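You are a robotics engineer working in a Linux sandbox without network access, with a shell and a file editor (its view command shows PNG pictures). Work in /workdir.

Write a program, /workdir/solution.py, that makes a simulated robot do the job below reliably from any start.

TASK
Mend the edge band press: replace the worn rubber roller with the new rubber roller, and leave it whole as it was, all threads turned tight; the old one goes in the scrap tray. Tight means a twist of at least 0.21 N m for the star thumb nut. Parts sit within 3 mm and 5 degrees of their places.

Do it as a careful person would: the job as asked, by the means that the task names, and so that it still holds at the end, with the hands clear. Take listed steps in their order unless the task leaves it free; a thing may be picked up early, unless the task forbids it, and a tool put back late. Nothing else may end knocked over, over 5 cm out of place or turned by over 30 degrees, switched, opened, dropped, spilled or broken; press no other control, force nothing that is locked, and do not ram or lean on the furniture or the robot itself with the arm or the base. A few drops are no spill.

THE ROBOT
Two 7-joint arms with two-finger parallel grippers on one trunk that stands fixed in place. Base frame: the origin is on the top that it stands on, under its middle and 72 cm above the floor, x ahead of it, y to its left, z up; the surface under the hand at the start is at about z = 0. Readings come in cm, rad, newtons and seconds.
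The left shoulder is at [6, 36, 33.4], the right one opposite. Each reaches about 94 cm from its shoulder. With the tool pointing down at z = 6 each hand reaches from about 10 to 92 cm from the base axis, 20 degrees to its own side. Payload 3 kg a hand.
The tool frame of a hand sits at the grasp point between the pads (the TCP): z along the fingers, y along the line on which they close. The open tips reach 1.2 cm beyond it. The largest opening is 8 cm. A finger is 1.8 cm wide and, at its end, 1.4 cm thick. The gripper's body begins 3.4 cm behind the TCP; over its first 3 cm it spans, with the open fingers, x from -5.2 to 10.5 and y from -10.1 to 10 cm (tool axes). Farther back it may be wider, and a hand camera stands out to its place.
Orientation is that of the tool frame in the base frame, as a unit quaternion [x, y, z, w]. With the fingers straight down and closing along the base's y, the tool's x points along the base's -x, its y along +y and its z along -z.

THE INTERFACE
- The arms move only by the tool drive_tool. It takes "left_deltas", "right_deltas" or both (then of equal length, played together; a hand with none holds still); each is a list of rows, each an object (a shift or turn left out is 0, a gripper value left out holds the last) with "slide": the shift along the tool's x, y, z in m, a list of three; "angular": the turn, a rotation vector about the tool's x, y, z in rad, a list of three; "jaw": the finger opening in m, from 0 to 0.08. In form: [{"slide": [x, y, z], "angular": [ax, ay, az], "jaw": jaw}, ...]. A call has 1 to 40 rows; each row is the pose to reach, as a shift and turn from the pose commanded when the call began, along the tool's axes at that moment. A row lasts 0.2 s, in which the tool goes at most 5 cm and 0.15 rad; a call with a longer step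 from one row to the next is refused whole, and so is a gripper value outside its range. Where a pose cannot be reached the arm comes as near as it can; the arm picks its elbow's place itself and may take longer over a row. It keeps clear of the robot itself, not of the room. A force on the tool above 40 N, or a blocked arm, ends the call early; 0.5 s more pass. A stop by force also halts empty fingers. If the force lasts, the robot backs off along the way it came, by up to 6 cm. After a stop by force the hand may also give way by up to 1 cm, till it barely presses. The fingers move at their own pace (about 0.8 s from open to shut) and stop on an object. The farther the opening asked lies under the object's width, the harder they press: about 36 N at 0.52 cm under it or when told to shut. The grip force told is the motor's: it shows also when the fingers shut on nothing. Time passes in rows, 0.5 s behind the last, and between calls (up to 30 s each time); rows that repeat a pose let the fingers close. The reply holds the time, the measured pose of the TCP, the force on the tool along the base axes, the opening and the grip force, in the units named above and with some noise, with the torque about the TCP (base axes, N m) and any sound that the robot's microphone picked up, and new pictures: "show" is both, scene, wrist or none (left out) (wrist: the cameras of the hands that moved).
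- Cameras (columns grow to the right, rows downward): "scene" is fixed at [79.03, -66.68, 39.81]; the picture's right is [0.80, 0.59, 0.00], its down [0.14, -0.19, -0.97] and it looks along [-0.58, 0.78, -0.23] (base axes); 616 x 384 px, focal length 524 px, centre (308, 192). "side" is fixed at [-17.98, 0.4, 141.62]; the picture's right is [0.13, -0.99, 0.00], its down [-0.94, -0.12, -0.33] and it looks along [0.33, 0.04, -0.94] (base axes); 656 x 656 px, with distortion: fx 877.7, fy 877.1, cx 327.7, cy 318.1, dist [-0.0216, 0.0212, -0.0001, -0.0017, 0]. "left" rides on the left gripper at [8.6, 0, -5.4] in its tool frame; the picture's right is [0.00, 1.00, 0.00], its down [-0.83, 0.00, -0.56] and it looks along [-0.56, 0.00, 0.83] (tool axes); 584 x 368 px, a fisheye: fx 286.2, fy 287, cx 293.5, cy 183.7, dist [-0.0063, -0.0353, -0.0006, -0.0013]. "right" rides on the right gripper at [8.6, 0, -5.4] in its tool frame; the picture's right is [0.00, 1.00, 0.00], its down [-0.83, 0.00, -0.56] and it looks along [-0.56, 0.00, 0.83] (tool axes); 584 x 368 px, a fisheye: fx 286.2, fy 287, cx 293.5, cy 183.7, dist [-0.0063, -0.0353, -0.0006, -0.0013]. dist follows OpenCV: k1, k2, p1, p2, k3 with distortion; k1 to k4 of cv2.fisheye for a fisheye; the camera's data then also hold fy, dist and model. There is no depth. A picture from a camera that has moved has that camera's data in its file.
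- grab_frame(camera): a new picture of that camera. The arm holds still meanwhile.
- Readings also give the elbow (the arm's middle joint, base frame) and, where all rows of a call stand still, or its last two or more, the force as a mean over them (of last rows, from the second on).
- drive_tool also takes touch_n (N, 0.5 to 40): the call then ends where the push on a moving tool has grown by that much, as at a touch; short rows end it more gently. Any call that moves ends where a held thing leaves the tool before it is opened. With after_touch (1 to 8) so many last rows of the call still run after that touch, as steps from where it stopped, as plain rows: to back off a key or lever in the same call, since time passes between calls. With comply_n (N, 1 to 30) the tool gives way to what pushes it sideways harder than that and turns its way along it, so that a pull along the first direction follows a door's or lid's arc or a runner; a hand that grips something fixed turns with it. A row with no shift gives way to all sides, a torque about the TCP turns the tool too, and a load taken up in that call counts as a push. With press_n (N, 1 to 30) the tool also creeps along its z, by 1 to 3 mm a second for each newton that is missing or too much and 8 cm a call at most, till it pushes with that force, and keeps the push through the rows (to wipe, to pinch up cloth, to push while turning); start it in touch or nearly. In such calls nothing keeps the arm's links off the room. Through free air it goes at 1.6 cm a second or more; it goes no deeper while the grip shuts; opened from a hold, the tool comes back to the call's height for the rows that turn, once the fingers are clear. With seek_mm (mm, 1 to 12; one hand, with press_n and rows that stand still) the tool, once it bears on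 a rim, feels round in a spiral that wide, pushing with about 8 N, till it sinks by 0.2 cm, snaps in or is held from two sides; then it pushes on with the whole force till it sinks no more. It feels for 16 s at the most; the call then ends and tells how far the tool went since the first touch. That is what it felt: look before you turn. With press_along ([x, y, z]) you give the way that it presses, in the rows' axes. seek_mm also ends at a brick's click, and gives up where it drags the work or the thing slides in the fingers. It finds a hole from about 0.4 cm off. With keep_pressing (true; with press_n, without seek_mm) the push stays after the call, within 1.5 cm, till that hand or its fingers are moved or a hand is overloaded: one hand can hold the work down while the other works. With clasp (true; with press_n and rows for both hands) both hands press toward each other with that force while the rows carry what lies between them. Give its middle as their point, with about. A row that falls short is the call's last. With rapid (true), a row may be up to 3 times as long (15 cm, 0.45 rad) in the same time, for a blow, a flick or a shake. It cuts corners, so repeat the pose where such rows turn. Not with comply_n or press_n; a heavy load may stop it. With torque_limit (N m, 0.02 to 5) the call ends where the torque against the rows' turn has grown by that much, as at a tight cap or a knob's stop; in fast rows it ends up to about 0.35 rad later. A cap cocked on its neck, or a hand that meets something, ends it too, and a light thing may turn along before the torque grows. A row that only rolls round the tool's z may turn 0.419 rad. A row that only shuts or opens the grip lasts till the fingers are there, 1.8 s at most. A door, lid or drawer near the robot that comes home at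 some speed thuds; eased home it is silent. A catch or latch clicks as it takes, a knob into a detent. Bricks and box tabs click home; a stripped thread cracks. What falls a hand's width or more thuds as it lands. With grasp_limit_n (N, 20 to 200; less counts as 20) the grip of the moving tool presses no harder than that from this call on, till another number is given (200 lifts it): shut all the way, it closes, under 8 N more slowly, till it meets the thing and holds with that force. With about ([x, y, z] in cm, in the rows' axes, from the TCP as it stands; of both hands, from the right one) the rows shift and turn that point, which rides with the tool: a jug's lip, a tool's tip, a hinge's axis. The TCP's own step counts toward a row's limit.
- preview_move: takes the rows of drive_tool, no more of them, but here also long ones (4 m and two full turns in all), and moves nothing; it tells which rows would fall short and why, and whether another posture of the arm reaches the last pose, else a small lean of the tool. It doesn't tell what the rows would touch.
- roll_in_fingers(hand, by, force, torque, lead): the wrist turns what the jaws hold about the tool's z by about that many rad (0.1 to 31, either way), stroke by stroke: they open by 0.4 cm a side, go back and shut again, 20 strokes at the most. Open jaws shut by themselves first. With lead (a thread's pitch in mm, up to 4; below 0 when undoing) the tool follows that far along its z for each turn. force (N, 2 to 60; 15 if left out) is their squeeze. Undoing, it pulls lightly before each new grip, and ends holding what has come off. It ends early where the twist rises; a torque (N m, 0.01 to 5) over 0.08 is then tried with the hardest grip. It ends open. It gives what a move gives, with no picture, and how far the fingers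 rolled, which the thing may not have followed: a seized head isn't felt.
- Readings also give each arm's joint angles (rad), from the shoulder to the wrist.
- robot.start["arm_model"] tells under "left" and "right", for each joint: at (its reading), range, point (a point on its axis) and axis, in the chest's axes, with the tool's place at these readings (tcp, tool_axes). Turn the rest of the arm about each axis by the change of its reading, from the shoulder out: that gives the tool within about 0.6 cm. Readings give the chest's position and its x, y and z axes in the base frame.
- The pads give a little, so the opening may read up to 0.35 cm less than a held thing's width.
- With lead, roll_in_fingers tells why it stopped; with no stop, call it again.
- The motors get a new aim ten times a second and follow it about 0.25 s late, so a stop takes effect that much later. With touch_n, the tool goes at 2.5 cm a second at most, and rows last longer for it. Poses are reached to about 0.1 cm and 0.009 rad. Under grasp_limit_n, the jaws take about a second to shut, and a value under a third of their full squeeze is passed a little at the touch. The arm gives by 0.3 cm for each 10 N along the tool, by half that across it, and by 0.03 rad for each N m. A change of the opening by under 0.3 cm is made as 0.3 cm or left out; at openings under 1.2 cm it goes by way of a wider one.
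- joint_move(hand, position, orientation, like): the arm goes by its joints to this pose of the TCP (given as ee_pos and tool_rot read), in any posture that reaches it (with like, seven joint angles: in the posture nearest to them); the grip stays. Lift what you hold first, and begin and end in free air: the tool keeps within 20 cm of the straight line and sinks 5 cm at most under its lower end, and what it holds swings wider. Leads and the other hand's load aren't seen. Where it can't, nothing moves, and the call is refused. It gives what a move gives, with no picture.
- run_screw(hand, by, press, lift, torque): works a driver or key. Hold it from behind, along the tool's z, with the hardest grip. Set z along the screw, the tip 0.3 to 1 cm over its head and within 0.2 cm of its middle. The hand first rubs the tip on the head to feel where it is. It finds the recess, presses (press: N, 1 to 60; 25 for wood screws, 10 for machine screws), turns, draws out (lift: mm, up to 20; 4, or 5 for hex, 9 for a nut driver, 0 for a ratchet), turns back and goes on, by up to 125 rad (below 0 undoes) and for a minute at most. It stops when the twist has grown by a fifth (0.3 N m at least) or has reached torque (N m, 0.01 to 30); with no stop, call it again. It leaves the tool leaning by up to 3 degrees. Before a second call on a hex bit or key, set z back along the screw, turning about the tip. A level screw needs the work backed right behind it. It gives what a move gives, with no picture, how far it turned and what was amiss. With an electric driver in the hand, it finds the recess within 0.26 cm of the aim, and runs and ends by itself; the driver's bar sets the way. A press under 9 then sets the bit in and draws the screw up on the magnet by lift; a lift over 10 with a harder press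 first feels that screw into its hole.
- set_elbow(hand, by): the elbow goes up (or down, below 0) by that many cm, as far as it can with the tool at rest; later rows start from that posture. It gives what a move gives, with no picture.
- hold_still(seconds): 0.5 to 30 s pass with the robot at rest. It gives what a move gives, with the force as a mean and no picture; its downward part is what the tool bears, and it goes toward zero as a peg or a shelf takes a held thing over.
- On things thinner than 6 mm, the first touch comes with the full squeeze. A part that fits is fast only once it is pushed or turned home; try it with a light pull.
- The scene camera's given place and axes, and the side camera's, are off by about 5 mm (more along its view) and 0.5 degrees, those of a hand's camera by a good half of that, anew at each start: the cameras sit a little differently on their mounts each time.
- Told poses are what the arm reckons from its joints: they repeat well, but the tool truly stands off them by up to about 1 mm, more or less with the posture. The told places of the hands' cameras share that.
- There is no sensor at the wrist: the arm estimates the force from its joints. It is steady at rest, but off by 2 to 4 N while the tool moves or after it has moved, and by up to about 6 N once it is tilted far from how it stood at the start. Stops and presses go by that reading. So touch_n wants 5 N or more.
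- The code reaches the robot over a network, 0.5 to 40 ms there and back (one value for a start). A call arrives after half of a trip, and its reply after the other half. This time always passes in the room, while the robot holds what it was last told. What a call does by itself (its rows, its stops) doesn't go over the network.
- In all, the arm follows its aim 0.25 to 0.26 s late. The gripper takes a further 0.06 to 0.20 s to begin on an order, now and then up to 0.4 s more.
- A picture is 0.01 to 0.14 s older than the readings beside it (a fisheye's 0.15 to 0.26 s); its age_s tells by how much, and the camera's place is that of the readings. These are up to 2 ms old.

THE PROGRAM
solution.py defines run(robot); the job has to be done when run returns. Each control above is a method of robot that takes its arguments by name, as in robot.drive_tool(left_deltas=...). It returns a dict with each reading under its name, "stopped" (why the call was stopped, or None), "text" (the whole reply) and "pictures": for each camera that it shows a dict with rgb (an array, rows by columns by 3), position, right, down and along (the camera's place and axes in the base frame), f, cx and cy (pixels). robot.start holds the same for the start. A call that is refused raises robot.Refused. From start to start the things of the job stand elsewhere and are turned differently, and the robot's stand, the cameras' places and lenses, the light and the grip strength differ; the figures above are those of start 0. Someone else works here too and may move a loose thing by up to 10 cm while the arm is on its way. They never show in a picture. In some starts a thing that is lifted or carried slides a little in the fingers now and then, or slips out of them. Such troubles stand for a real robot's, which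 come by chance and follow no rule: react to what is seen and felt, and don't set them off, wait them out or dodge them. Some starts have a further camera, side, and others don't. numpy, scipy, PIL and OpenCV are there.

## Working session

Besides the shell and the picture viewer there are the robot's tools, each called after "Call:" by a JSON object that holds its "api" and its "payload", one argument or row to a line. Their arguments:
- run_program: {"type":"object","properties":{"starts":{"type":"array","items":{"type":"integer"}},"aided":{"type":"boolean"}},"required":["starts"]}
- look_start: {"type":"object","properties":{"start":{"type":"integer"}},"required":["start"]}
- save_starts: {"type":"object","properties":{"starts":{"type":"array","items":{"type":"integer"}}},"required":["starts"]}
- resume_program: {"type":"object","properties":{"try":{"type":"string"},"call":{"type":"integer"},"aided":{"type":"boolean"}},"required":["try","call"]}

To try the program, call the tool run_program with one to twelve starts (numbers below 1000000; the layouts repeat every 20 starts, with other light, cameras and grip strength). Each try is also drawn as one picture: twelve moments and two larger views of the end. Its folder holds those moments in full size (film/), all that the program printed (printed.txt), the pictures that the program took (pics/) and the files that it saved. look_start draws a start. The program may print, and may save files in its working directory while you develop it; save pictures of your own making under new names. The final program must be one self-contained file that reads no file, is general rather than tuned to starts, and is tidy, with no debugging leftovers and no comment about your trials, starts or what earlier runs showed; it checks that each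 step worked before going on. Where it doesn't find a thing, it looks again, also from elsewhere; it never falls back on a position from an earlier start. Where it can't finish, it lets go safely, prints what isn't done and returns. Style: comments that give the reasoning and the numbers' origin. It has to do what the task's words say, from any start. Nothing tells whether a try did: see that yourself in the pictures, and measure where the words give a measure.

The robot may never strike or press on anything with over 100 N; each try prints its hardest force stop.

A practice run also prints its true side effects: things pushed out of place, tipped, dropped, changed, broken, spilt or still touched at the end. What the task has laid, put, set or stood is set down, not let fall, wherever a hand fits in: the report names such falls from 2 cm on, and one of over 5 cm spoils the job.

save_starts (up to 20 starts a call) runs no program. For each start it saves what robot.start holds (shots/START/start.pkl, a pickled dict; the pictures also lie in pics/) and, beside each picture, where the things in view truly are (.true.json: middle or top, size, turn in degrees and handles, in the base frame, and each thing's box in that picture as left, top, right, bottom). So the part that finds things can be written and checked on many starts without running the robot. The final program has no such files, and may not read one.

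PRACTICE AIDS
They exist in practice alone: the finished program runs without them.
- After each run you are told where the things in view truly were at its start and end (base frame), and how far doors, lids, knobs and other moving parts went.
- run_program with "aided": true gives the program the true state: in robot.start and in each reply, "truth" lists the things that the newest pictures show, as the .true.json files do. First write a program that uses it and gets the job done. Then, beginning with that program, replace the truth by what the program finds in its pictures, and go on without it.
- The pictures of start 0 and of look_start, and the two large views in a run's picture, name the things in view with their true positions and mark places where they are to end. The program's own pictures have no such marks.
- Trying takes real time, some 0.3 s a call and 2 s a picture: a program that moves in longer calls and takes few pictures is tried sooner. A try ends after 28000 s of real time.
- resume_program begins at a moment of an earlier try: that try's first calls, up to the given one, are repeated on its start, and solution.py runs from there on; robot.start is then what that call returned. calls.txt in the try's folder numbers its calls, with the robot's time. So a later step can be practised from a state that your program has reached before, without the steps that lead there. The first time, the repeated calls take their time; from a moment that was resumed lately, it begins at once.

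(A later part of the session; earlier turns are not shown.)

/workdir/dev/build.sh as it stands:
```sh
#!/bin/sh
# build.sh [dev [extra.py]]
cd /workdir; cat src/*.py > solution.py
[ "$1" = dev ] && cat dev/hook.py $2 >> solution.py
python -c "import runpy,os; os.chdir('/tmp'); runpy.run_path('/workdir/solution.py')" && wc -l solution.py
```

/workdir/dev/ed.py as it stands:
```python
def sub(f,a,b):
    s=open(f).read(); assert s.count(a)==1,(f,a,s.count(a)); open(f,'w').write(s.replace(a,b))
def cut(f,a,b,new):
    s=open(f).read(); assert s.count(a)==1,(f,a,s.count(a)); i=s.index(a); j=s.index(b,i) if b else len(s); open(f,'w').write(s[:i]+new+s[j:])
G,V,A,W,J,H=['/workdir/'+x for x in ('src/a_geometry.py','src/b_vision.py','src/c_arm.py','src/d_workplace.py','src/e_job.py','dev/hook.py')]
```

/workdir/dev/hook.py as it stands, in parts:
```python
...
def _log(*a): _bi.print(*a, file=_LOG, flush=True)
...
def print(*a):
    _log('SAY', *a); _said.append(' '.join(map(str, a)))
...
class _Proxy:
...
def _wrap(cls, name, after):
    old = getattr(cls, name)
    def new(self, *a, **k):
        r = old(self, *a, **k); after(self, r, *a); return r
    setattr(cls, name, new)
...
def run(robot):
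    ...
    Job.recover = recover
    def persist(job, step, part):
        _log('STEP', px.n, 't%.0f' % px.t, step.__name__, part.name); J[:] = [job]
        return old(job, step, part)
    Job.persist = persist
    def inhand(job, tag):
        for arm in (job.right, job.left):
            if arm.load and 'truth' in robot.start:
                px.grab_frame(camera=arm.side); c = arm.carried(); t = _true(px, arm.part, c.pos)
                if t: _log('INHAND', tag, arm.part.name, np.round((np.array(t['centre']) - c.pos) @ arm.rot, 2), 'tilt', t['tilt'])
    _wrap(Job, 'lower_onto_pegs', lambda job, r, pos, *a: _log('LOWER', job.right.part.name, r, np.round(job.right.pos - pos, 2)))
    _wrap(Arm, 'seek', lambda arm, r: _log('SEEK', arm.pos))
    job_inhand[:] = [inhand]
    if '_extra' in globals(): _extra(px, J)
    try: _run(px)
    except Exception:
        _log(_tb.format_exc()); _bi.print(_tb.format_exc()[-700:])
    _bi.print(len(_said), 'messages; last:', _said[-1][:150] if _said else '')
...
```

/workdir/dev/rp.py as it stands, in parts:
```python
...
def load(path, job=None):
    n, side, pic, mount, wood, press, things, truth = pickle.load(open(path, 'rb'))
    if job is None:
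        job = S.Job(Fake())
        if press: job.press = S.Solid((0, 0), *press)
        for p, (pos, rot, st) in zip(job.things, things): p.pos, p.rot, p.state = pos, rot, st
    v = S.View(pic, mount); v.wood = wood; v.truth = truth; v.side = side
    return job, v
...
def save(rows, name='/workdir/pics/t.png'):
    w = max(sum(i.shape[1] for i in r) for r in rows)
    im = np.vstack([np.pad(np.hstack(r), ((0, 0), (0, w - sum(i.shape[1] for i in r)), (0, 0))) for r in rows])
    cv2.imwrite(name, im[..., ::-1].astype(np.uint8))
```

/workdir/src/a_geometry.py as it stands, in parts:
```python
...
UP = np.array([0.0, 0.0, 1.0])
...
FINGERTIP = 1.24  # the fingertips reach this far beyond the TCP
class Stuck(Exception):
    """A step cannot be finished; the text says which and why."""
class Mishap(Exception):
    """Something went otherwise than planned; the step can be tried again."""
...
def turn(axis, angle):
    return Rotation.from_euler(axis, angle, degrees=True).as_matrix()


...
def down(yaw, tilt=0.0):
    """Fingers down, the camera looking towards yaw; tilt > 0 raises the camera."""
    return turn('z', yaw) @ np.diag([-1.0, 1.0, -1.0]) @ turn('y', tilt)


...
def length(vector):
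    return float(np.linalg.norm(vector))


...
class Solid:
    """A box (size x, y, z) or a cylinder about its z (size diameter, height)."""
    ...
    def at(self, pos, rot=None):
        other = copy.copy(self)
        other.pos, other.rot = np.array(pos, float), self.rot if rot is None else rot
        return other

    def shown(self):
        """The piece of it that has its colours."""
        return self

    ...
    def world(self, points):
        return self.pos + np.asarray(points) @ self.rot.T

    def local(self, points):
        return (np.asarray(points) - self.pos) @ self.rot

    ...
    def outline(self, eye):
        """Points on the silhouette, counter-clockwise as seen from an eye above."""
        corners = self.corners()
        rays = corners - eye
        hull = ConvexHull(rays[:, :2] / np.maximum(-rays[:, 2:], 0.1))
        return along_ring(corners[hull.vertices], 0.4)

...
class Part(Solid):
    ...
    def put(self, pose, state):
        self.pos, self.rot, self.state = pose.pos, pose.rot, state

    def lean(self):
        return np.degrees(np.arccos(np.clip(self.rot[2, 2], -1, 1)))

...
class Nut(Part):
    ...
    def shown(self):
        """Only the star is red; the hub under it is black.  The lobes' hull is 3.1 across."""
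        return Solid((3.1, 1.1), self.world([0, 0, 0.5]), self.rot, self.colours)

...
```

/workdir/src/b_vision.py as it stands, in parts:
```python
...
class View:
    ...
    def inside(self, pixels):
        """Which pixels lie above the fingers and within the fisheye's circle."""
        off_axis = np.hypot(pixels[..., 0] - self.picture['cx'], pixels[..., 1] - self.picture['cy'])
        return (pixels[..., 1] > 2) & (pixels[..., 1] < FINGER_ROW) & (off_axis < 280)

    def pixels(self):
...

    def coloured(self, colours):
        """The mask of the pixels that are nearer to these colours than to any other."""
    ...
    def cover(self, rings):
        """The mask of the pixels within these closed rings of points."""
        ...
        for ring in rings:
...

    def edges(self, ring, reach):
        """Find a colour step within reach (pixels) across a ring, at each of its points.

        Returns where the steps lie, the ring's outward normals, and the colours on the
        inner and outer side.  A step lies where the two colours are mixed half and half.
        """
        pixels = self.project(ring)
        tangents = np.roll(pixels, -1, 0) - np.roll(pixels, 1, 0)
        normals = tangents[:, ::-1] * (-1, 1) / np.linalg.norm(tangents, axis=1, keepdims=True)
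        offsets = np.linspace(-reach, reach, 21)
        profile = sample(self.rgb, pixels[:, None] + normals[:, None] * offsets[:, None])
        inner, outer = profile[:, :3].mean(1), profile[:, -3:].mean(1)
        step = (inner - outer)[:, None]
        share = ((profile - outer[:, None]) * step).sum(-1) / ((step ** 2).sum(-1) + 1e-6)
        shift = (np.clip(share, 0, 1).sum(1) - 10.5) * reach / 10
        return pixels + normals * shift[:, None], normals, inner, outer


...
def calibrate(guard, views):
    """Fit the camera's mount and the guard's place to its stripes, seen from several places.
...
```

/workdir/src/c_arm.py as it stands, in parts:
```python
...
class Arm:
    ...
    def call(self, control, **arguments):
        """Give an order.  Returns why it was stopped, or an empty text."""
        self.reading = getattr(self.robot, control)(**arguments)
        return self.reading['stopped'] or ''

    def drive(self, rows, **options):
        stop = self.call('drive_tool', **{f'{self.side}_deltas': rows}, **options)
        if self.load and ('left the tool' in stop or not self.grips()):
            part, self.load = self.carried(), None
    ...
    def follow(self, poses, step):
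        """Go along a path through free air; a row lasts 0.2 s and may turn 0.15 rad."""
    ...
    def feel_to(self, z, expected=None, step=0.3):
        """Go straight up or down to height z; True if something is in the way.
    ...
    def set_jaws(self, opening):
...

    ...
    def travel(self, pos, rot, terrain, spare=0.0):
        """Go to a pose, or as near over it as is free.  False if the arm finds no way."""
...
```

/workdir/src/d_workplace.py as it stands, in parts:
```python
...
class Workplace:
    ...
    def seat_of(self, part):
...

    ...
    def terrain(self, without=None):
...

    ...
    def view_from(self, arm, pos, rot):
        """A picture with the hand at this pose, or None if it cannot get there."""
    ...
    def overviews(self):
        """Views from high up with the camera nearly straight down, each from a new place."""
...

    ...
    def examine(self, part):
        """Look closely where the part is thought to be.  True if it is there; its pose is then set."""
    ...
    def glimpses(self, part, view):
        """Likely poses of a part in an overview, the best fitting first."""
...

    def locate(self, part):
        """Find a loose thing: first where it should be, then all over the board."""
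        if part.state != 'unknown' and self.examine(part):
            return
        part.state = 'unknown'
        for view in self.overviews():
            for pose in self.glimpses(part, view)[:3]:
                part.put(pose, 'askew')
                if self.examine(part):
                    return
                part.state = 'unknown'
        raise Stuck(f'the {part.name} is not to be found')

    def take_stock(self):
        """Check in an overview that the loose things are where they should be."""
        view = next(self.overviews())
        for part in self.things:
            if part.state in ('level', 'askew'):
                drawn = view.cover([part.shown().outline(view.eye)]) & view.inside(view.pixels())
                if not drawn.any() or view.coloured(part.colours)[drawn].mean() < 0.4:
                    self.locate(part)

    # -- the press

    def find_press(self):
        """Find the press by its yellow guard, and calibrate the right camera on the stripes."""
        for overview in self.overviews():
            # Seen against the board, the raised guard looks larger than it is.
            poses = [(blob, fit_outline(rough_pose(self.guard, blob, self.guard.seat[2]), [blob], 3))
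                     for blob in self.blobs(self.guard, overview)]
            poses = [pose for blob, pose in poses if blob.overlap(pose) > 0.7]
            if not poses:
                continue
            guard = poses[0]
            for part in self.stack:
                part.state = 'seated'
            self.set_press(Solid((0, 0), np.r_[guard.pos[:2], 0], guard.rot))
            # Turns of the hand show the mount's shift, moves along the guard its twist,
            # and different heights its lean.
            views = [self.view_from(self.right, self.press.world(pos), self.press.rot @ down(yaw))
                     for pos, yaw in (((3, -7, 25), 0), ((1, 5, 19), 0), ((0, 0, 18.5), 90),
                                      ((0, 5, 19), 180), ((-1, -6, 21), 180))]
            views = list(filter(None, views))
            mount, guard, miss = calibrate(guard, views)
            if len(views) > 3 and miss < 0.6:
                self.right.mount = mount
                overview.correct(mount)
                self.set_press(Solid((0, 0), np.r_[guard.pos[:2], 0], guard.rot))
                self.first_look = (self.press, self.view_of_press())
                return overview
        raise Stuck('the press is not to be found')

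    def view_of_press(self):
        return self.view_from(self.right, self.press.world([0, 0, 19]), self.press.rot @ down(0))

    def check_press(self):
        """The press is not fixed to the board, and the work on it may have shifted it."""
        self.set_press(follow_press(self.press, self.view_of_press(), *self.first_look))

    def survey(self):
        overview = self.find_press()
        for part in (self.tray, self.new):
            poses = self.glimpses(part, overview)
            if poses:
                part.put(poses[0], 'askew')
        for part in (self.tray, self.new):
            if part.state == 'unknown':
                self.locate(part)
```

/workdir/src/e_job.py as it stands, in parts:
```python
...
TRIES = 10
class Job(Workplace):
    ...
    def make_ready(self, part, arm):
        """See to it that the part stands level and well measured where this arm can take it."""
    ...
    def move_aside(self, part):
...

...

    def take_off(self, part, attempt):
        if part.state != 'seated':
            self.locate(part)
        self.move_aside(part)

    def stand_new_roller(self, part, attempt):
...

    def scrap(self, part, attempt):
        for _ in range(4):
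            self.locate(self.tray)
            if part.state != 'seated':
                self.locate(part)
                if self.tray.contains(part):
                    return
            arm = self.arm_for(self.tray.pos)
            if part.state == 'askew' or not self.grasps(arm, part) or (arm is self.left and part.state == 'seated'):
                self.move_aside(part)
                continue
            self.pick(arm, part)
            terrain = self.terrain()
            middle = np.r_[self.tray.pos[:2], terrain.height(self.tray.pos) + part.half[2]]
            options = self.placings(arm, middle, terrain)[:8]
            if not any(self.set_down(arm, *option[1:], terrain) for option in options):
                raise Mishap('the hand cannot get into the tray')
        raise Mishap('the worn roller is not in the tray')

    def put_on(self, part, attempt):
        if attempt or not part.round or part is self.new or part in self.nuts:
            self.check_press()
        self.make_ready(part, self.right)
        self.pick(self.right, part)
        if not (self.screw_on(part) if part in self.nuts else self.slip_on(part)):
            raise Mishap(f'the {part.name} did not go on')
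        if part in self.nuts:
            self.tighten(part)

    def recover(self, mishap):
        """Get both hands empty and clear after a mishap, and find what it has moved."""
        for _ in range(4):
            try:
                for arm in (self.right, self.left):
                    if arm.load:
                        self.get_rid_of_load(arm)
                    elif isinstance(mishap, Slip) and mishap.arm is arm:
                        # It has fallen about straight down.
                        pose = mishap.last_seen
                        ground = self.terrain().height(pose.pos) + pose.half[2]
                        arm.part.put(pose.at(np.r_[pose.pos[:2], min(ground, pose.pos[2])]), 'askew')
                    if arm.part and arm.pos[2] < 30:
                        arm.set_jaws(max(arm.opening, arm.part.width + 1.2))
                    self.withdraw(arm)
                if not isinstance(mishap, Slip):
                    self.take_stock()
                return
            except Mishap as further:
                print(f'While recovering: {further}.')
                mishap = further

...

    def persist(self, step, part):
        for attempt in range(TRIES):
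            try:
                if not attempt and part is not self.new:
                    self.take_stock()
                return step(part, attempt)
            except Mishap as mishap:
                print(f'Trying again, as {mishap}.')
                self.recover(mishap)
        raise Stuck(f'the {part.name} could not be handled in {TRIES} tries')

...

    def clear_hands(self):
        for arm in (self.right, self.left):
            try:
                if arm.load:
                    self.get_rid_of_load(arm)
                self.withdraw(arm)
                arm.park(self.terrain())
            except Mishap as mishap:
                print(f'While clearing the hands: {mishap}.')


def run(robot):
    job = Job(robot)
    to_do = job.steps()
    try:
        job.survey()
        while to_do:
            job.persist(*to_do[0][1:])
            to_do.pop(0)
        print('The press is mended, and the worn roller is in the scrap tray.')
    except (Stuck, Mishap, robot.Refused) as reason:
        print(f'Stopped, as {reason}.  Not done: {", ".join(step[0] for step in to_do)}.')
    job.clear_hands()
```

```bash
cd /workdir; cat dev/rp.py; cat dev/ed.py; cat > /tmp/t1.py <<'E'
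import sys; sys.path.insert(0,'dev')
from rp import *
ims=[]
for n in (457,461,481,485):
    job,view=load(f'runs/016_start1/v{n:04d}.pkl')
    im=view.picture['rgb'].copy()
    m=view.coloured(job.yoke.colours)
    ims.append(np.hstack([im[:260], (im*0.4+m[...,None]*np.array([150,0,150]))[:260].astype(np.uint8)]))
from PIL import Image
Image.fromarray(np.vstack(ims)).save('pics/t.png')
E
python /tmp/t1.py
```

```text
"""Offline replay helpers: load saved views into a Job."""
import pickle, sys, glob, types, numpy as np, cv2
src = ''.join(open(f).read() for f in sorted(glob.glob('/workdir/src/*.py')))
S = types.ModuleType('S'); exec(compile(src, 'S', 'exec'), S.__dict__)
class Fake:
    start = pickle.load(open('/workdir/shots/0/start.pkl', 'rb'))
def load(path, job=None):
    n, side, pic, mount, wood, press, things, truth = pickle.load(open(path, 'rb'))
    if job is None:
        job = S.Job(Fake())
        if press: job.press = S.Solid((0, 0), *press)
        for p, (pos, rot, st) in zip(job.things, things): p.pos, p.rot, p.state = pos, rot, st
    v = S.View(pic, mount); v.wood = wood; v.truth = truth; v.side = side
    return job, v
PAL = dict(wood=(200,170,120), red=(255,0,0), orange=(255,130,0), yellow=(255,255,0), green=(0,170,0), blue=(0,0,255), brown=(110,50,20), steel=(200,200,220), black=(0,0,0))
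def classes(v):
    out = np.zeros(v.rgb.shape, np.uint8)
    for k in S.COLOURS: out[v.coloured((k,))] = PAL.get(k, (255, 0, 255))
    return out
def draw(v, img, part, col=(0,255,0), s=1, o=(0, 0)):
    px = (v.project(part.shown().outline(v.eye)) - o + 0.5) * s
    cv2.polylines(img, [np.rint(px).astype(np.int32)], True, col, 1)
def crop(v, img, pos, r=45, s=3):
    c = np.rint(v.project(pos)).astype(int); pad = cv2.copyMakeBorder(img.astype(np.uint8), 300, 300, 300, 300, 0)
    return cv2.resize(pad[c[1]-r+300:c[1]+r+300, c[0]-r+300:c[0]+r+300], None, fx=s, fy=s, interpolation=cv2.INTER_NEAREST), c - r
def save(rows, name='/workdir/pics/t.png'):
    w = max(sum(i.shape[1] for i in r) for r in rows)
    im = np.vstack([np.pad(np.hstack(r), ((0, 0), (0, w - sum(i.shape[1] for i in r)), (0, 0))) for r in rows])
    cv2.imwrite(name, im[..., ::-1].astype(np.uint8))
def sub(f,a,b):
    s=open(f).read(); assert s.count(a)==1,(f,a,s.count(a)); open(f,'w').write(s.replace(a,b))
def cut(f,a,b,new):
    s=open(f).read(); assert s.count(a)==1,(f,a,s.count(a)); i=s.index(a); j=s.index(b,i) if b else len(s); open(f,'w').write(s[:i]+new+s[j:])
G,V,A,W,J,H=['/workdir/'+x for x in ('src/a_geometry.py','src/b_vision.py','src/c_arm.py','src/d_workplace.py','src/e_job.py','dev/hook.py')]
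```

View /workdir/pics/t.png

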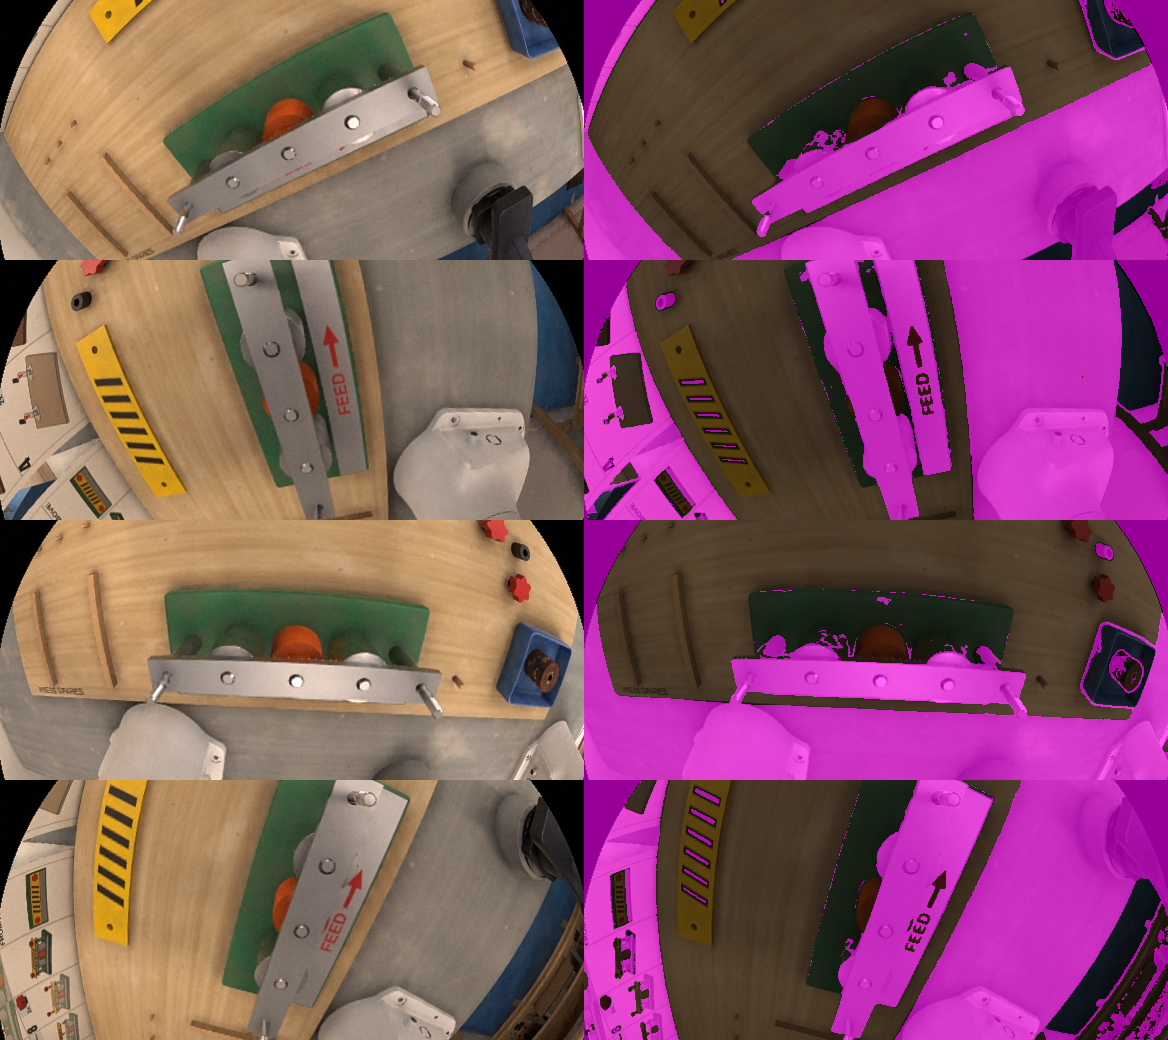

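```bash
cd /workdir; cp -r src /tmp/src_016; cat > /tmp/e.py <<'E'
import sys; sys.path.insert(0,'dev')
from ed import *
# refused orders become mishaps
sub(A,'''        self.reading = getattr(self.robot, control)(**arguments)
        return self.reading['stopped'] or \'\'
''','''        try:
            self.reading = getattr(self.robot, control)(**arguments)
        except self.robot.Refused as reason:
            raise Mishap(f'the {self.side} arm refused an order ({reason})') from reason
        return self.reading['stopped'] or \'\'
''')
sub(V,'''    def edges(self, ring, reach):''','''    def shows(self, solid):
        """The share of a solid's silhouette that has the solid's colours."""
        drawn = self.cover([solid.shown().outline(self.eye)]) & self.inside(self.pixels())
        return self.coloured(solid.colours)[drawn].mean() if drawn.any() else 0.0

    def edges(self, ring, reach):''')
cut(W,'''    def take_stock(self):''','''    # -- the press''','''    def take_stock(self, also=()):
        """Check in an overview that the loose things, and also these, are where they should be."""
        view = next(self.overviews(), None)
        if view is None:
            raise Mishap('the right hand finds no way to a view of the board')
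        for part in self.things:
            if (part.state in ('level', 'askew') or part in also) and view.shows(part) < 0.4:
                self.locate(part)

''')
sub(W,'''            views = list(filter(None, views))
            mount, guard, miss = calibrate(guard, views)
            if len(views) > 3 and miss < 0.6:
''','''            views = list(filter(None, views))
            if len(views) < 4:
                continue
            mount, guard, miss = calibrate(guard, views)
            if miss < 0.6:
''')
cut(W,'''    def view_of_press(self):''','''    def check_press''','''    def view_of_press(self, yaw=0):
        view = self.view_from(self.right, self.press.world([0, 0, 19]), self.press.rot @ down(yaw))
        if view is None:
            raise Mishap('the right hand finds no way to a view of the press')
        return view

''')
sub(W,'''    def survey(self):
        overview = self.find_press()
        for part in (self.tray, self.new):
            poses = self.glimpses(part, overview)
            if poses:
                part.put(poses[0], 'askew')
        for part in (self.tray, self.new):
            if part.state == 'unknown':
                self.locate(part)
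''','''    def survey(self):
        """Find the press, the tray and the new roller."""
        overview = self.find_press()
        for part in (self.tray, self.new):
            poses = self.glimpses(part, overview)
            if poses:
                part.put(poses[0], 'askew')
        for part in (self.tray, self.new):
            if part.state == 'unknown':
                self.locate(part)
''')
sub(W,'''    def locate(self, part):
        """Find a loose thing: first where it should be, then all over the board."""
        if part.state != 'unknown' and self.examine(part):
            return
''','''    def feel_yoke(self):
        """Find the yoke if it is on its pegs, where it looks like the steel round it.

        Seen end on, it then hides the coloured roller and base along its middle.  The shut
        fingers feel how high its ends are, and so press it home if it only hangs.
        """
        arm, seat = self.right, self.seat_of(self.yoke)
        if self.view_of_press(90).shows(Solid((1.6, 16, 0.1), seat.pos, seat.rot, seat.colours)) < 0.9:
            return False
        arm.set_jaws(0)
        self.yoke.put(seat.at(seat.pos + 4.4 * UP), 'askew')  # the highest that it can be
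        heights = {}
        for y in (-7.4, 7.4, -7.4):  # midway between a pin and a stud
            pos = seat.world([0, y, seat.half[2] + FINGERTIP])
            if not arm.travel(pos, seat.rot @ down(90), self.terrain()):
                raise Mishap('the right hand cannot get at the yoke')
            arm.feel_to(pos[2] - 0.4, pos[2])
            heights[y] = arm.pos[2] - pos[2]
            arm.follow([(pos + 6 * UP, arm.rot)], 1.5)
        if max(heights.values()) < 0.25:
            self.yoke.put(seat, 'seated')
        else:
            tilt = turn('x', np.degrees(np.arctan2(heights[7.4] - heights[-7.4], 14.8)))
            self.yoke.put(seat.at(seat.pos + np.mean([*heights.values()]) * UP, seat.rot @ tilt), 'askew')
        return True

    def locate(self, part):
        """Find a loose thing: first where it should be, then all over the board."""
        if part is self.yoke and length(self.press.local(part.pos)[:2]) < 4 and self.feel_yoke():
            return
        if part.state != 'unknown' and self.examine(part):
            return
''')
cut(J,'''    def take_off(self, part, attempt):''','''    def scrap(''','''    def stand_new_roller(self):
        """This comes first, so that the press is not taken apart in vain."""
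        self.make_ready(self.new, self.right)

    def take_off(self, part):
        self.take_stock()
        if part.state != 'seated':
            self.locate(part)
        self.move_aside(part)

''')
sub(J,'''    def scrap(self, part, attempt):
        for _ in range(4):''','''    def scrap(self, part):
        self.take_stock()
        for _ in range(4):''')
sub(J,'''    def put_on(self, part, attempt):
        if attempt or not part.round or part is self.new or part in self.nuts:
            self.check_press()
''','''    def put_on(self, part):
        self.take_stock()
        self.check_press()
''')
sub(J,'''    def recover(self, mishap):
        """Get both hands empty and clear after a mishap, and find what it has moved."""''','''    def inspect(self):
        """A last look at what can still be seen: the guard, the nuts and the tray."""
        outer = (self.guard, *self.nuts)
        self.scrap(self.worn)
        self.take_stock(outer)
        for part in outer:
            if part.state != 'seated':
                raise Stuck(f'the {part.name} is not in its place')

    # -- mishaps

    def recover(self, mishap):
        """Get both hands empty and clear after a mishap."""''')
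sub(J,'''                if not isinstance(mishap, Slip):
                    self.take_stock()
                return
''','''                return
''')
cut(J,'''    def persist(self, step, part):''','''    def clear_hands''','''    def persist(self, step, *arguments):
        for _ in range(TRIES):
            try:
                return step(*arguments)
            except Mishap as mishap:
                print(f'Trying again, as {mishap}.')
                self.recover(mishap)
        raise Stuck(f'a step failed {TRIES} times')

    def steps(self):
        """What is to be done, in order: (what it achieves, the step, its part if any)."""
        above = self.stack[:-1]
        return [('things found', self.survey),
                ('new roller made ready', self.stand_new_roller),
                *((f'{part.name} taken off', self.take_off, part) for part in above),
                ('worn roller put in the scrap tray', self.scrap, self.worn),
                *((f'{part.name} put on', self.put_on, part) for part in (self.new, *above[::-1])),
                ('work inspected', self.inspect)]

''')
sub(J,'''        job.survey()
        while to_do:''','''        while to_do:''')
sub(J,"except (Stuck, Mishap, robot.Refused) as reason:","except Stuck as reason:")
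sub(H,'''    def persist(job, step, part):
        _log('STEP', px.n, 't%.0f' % px.t, step.__name__, part.name); J[:] = [job]
        return old(job, step, part)''','''    def persist(job, step, *a):
        _log('STEP', px.n, 't%.0f' % px.t, step.__name__, *[p.name for p in a]); J[:] = [job]
        return old(job, step, *a)''')
sub(H,'''    _wrap(Arm, 'seek',''','''    _wrap(Workplace, 'feel_yoke', lambda job, r: _log('FEELYOKE', r, job.yoke.state, np.round(job.yoke.pos, 2), round(job.yoke.lean())))
    def before(name):
        old = getattr(Job, name)
        def new(job, *a, **k):
            if name == 'release': inhand(job, name)
            return old(job, *a, **k)
        setattr(Job, name, new)
    before('release')
    _wrap(Arm, 'seek',''')
E
python /tmp/e.py; dev/build.sh dev
```

```text
1736 solution.py
```

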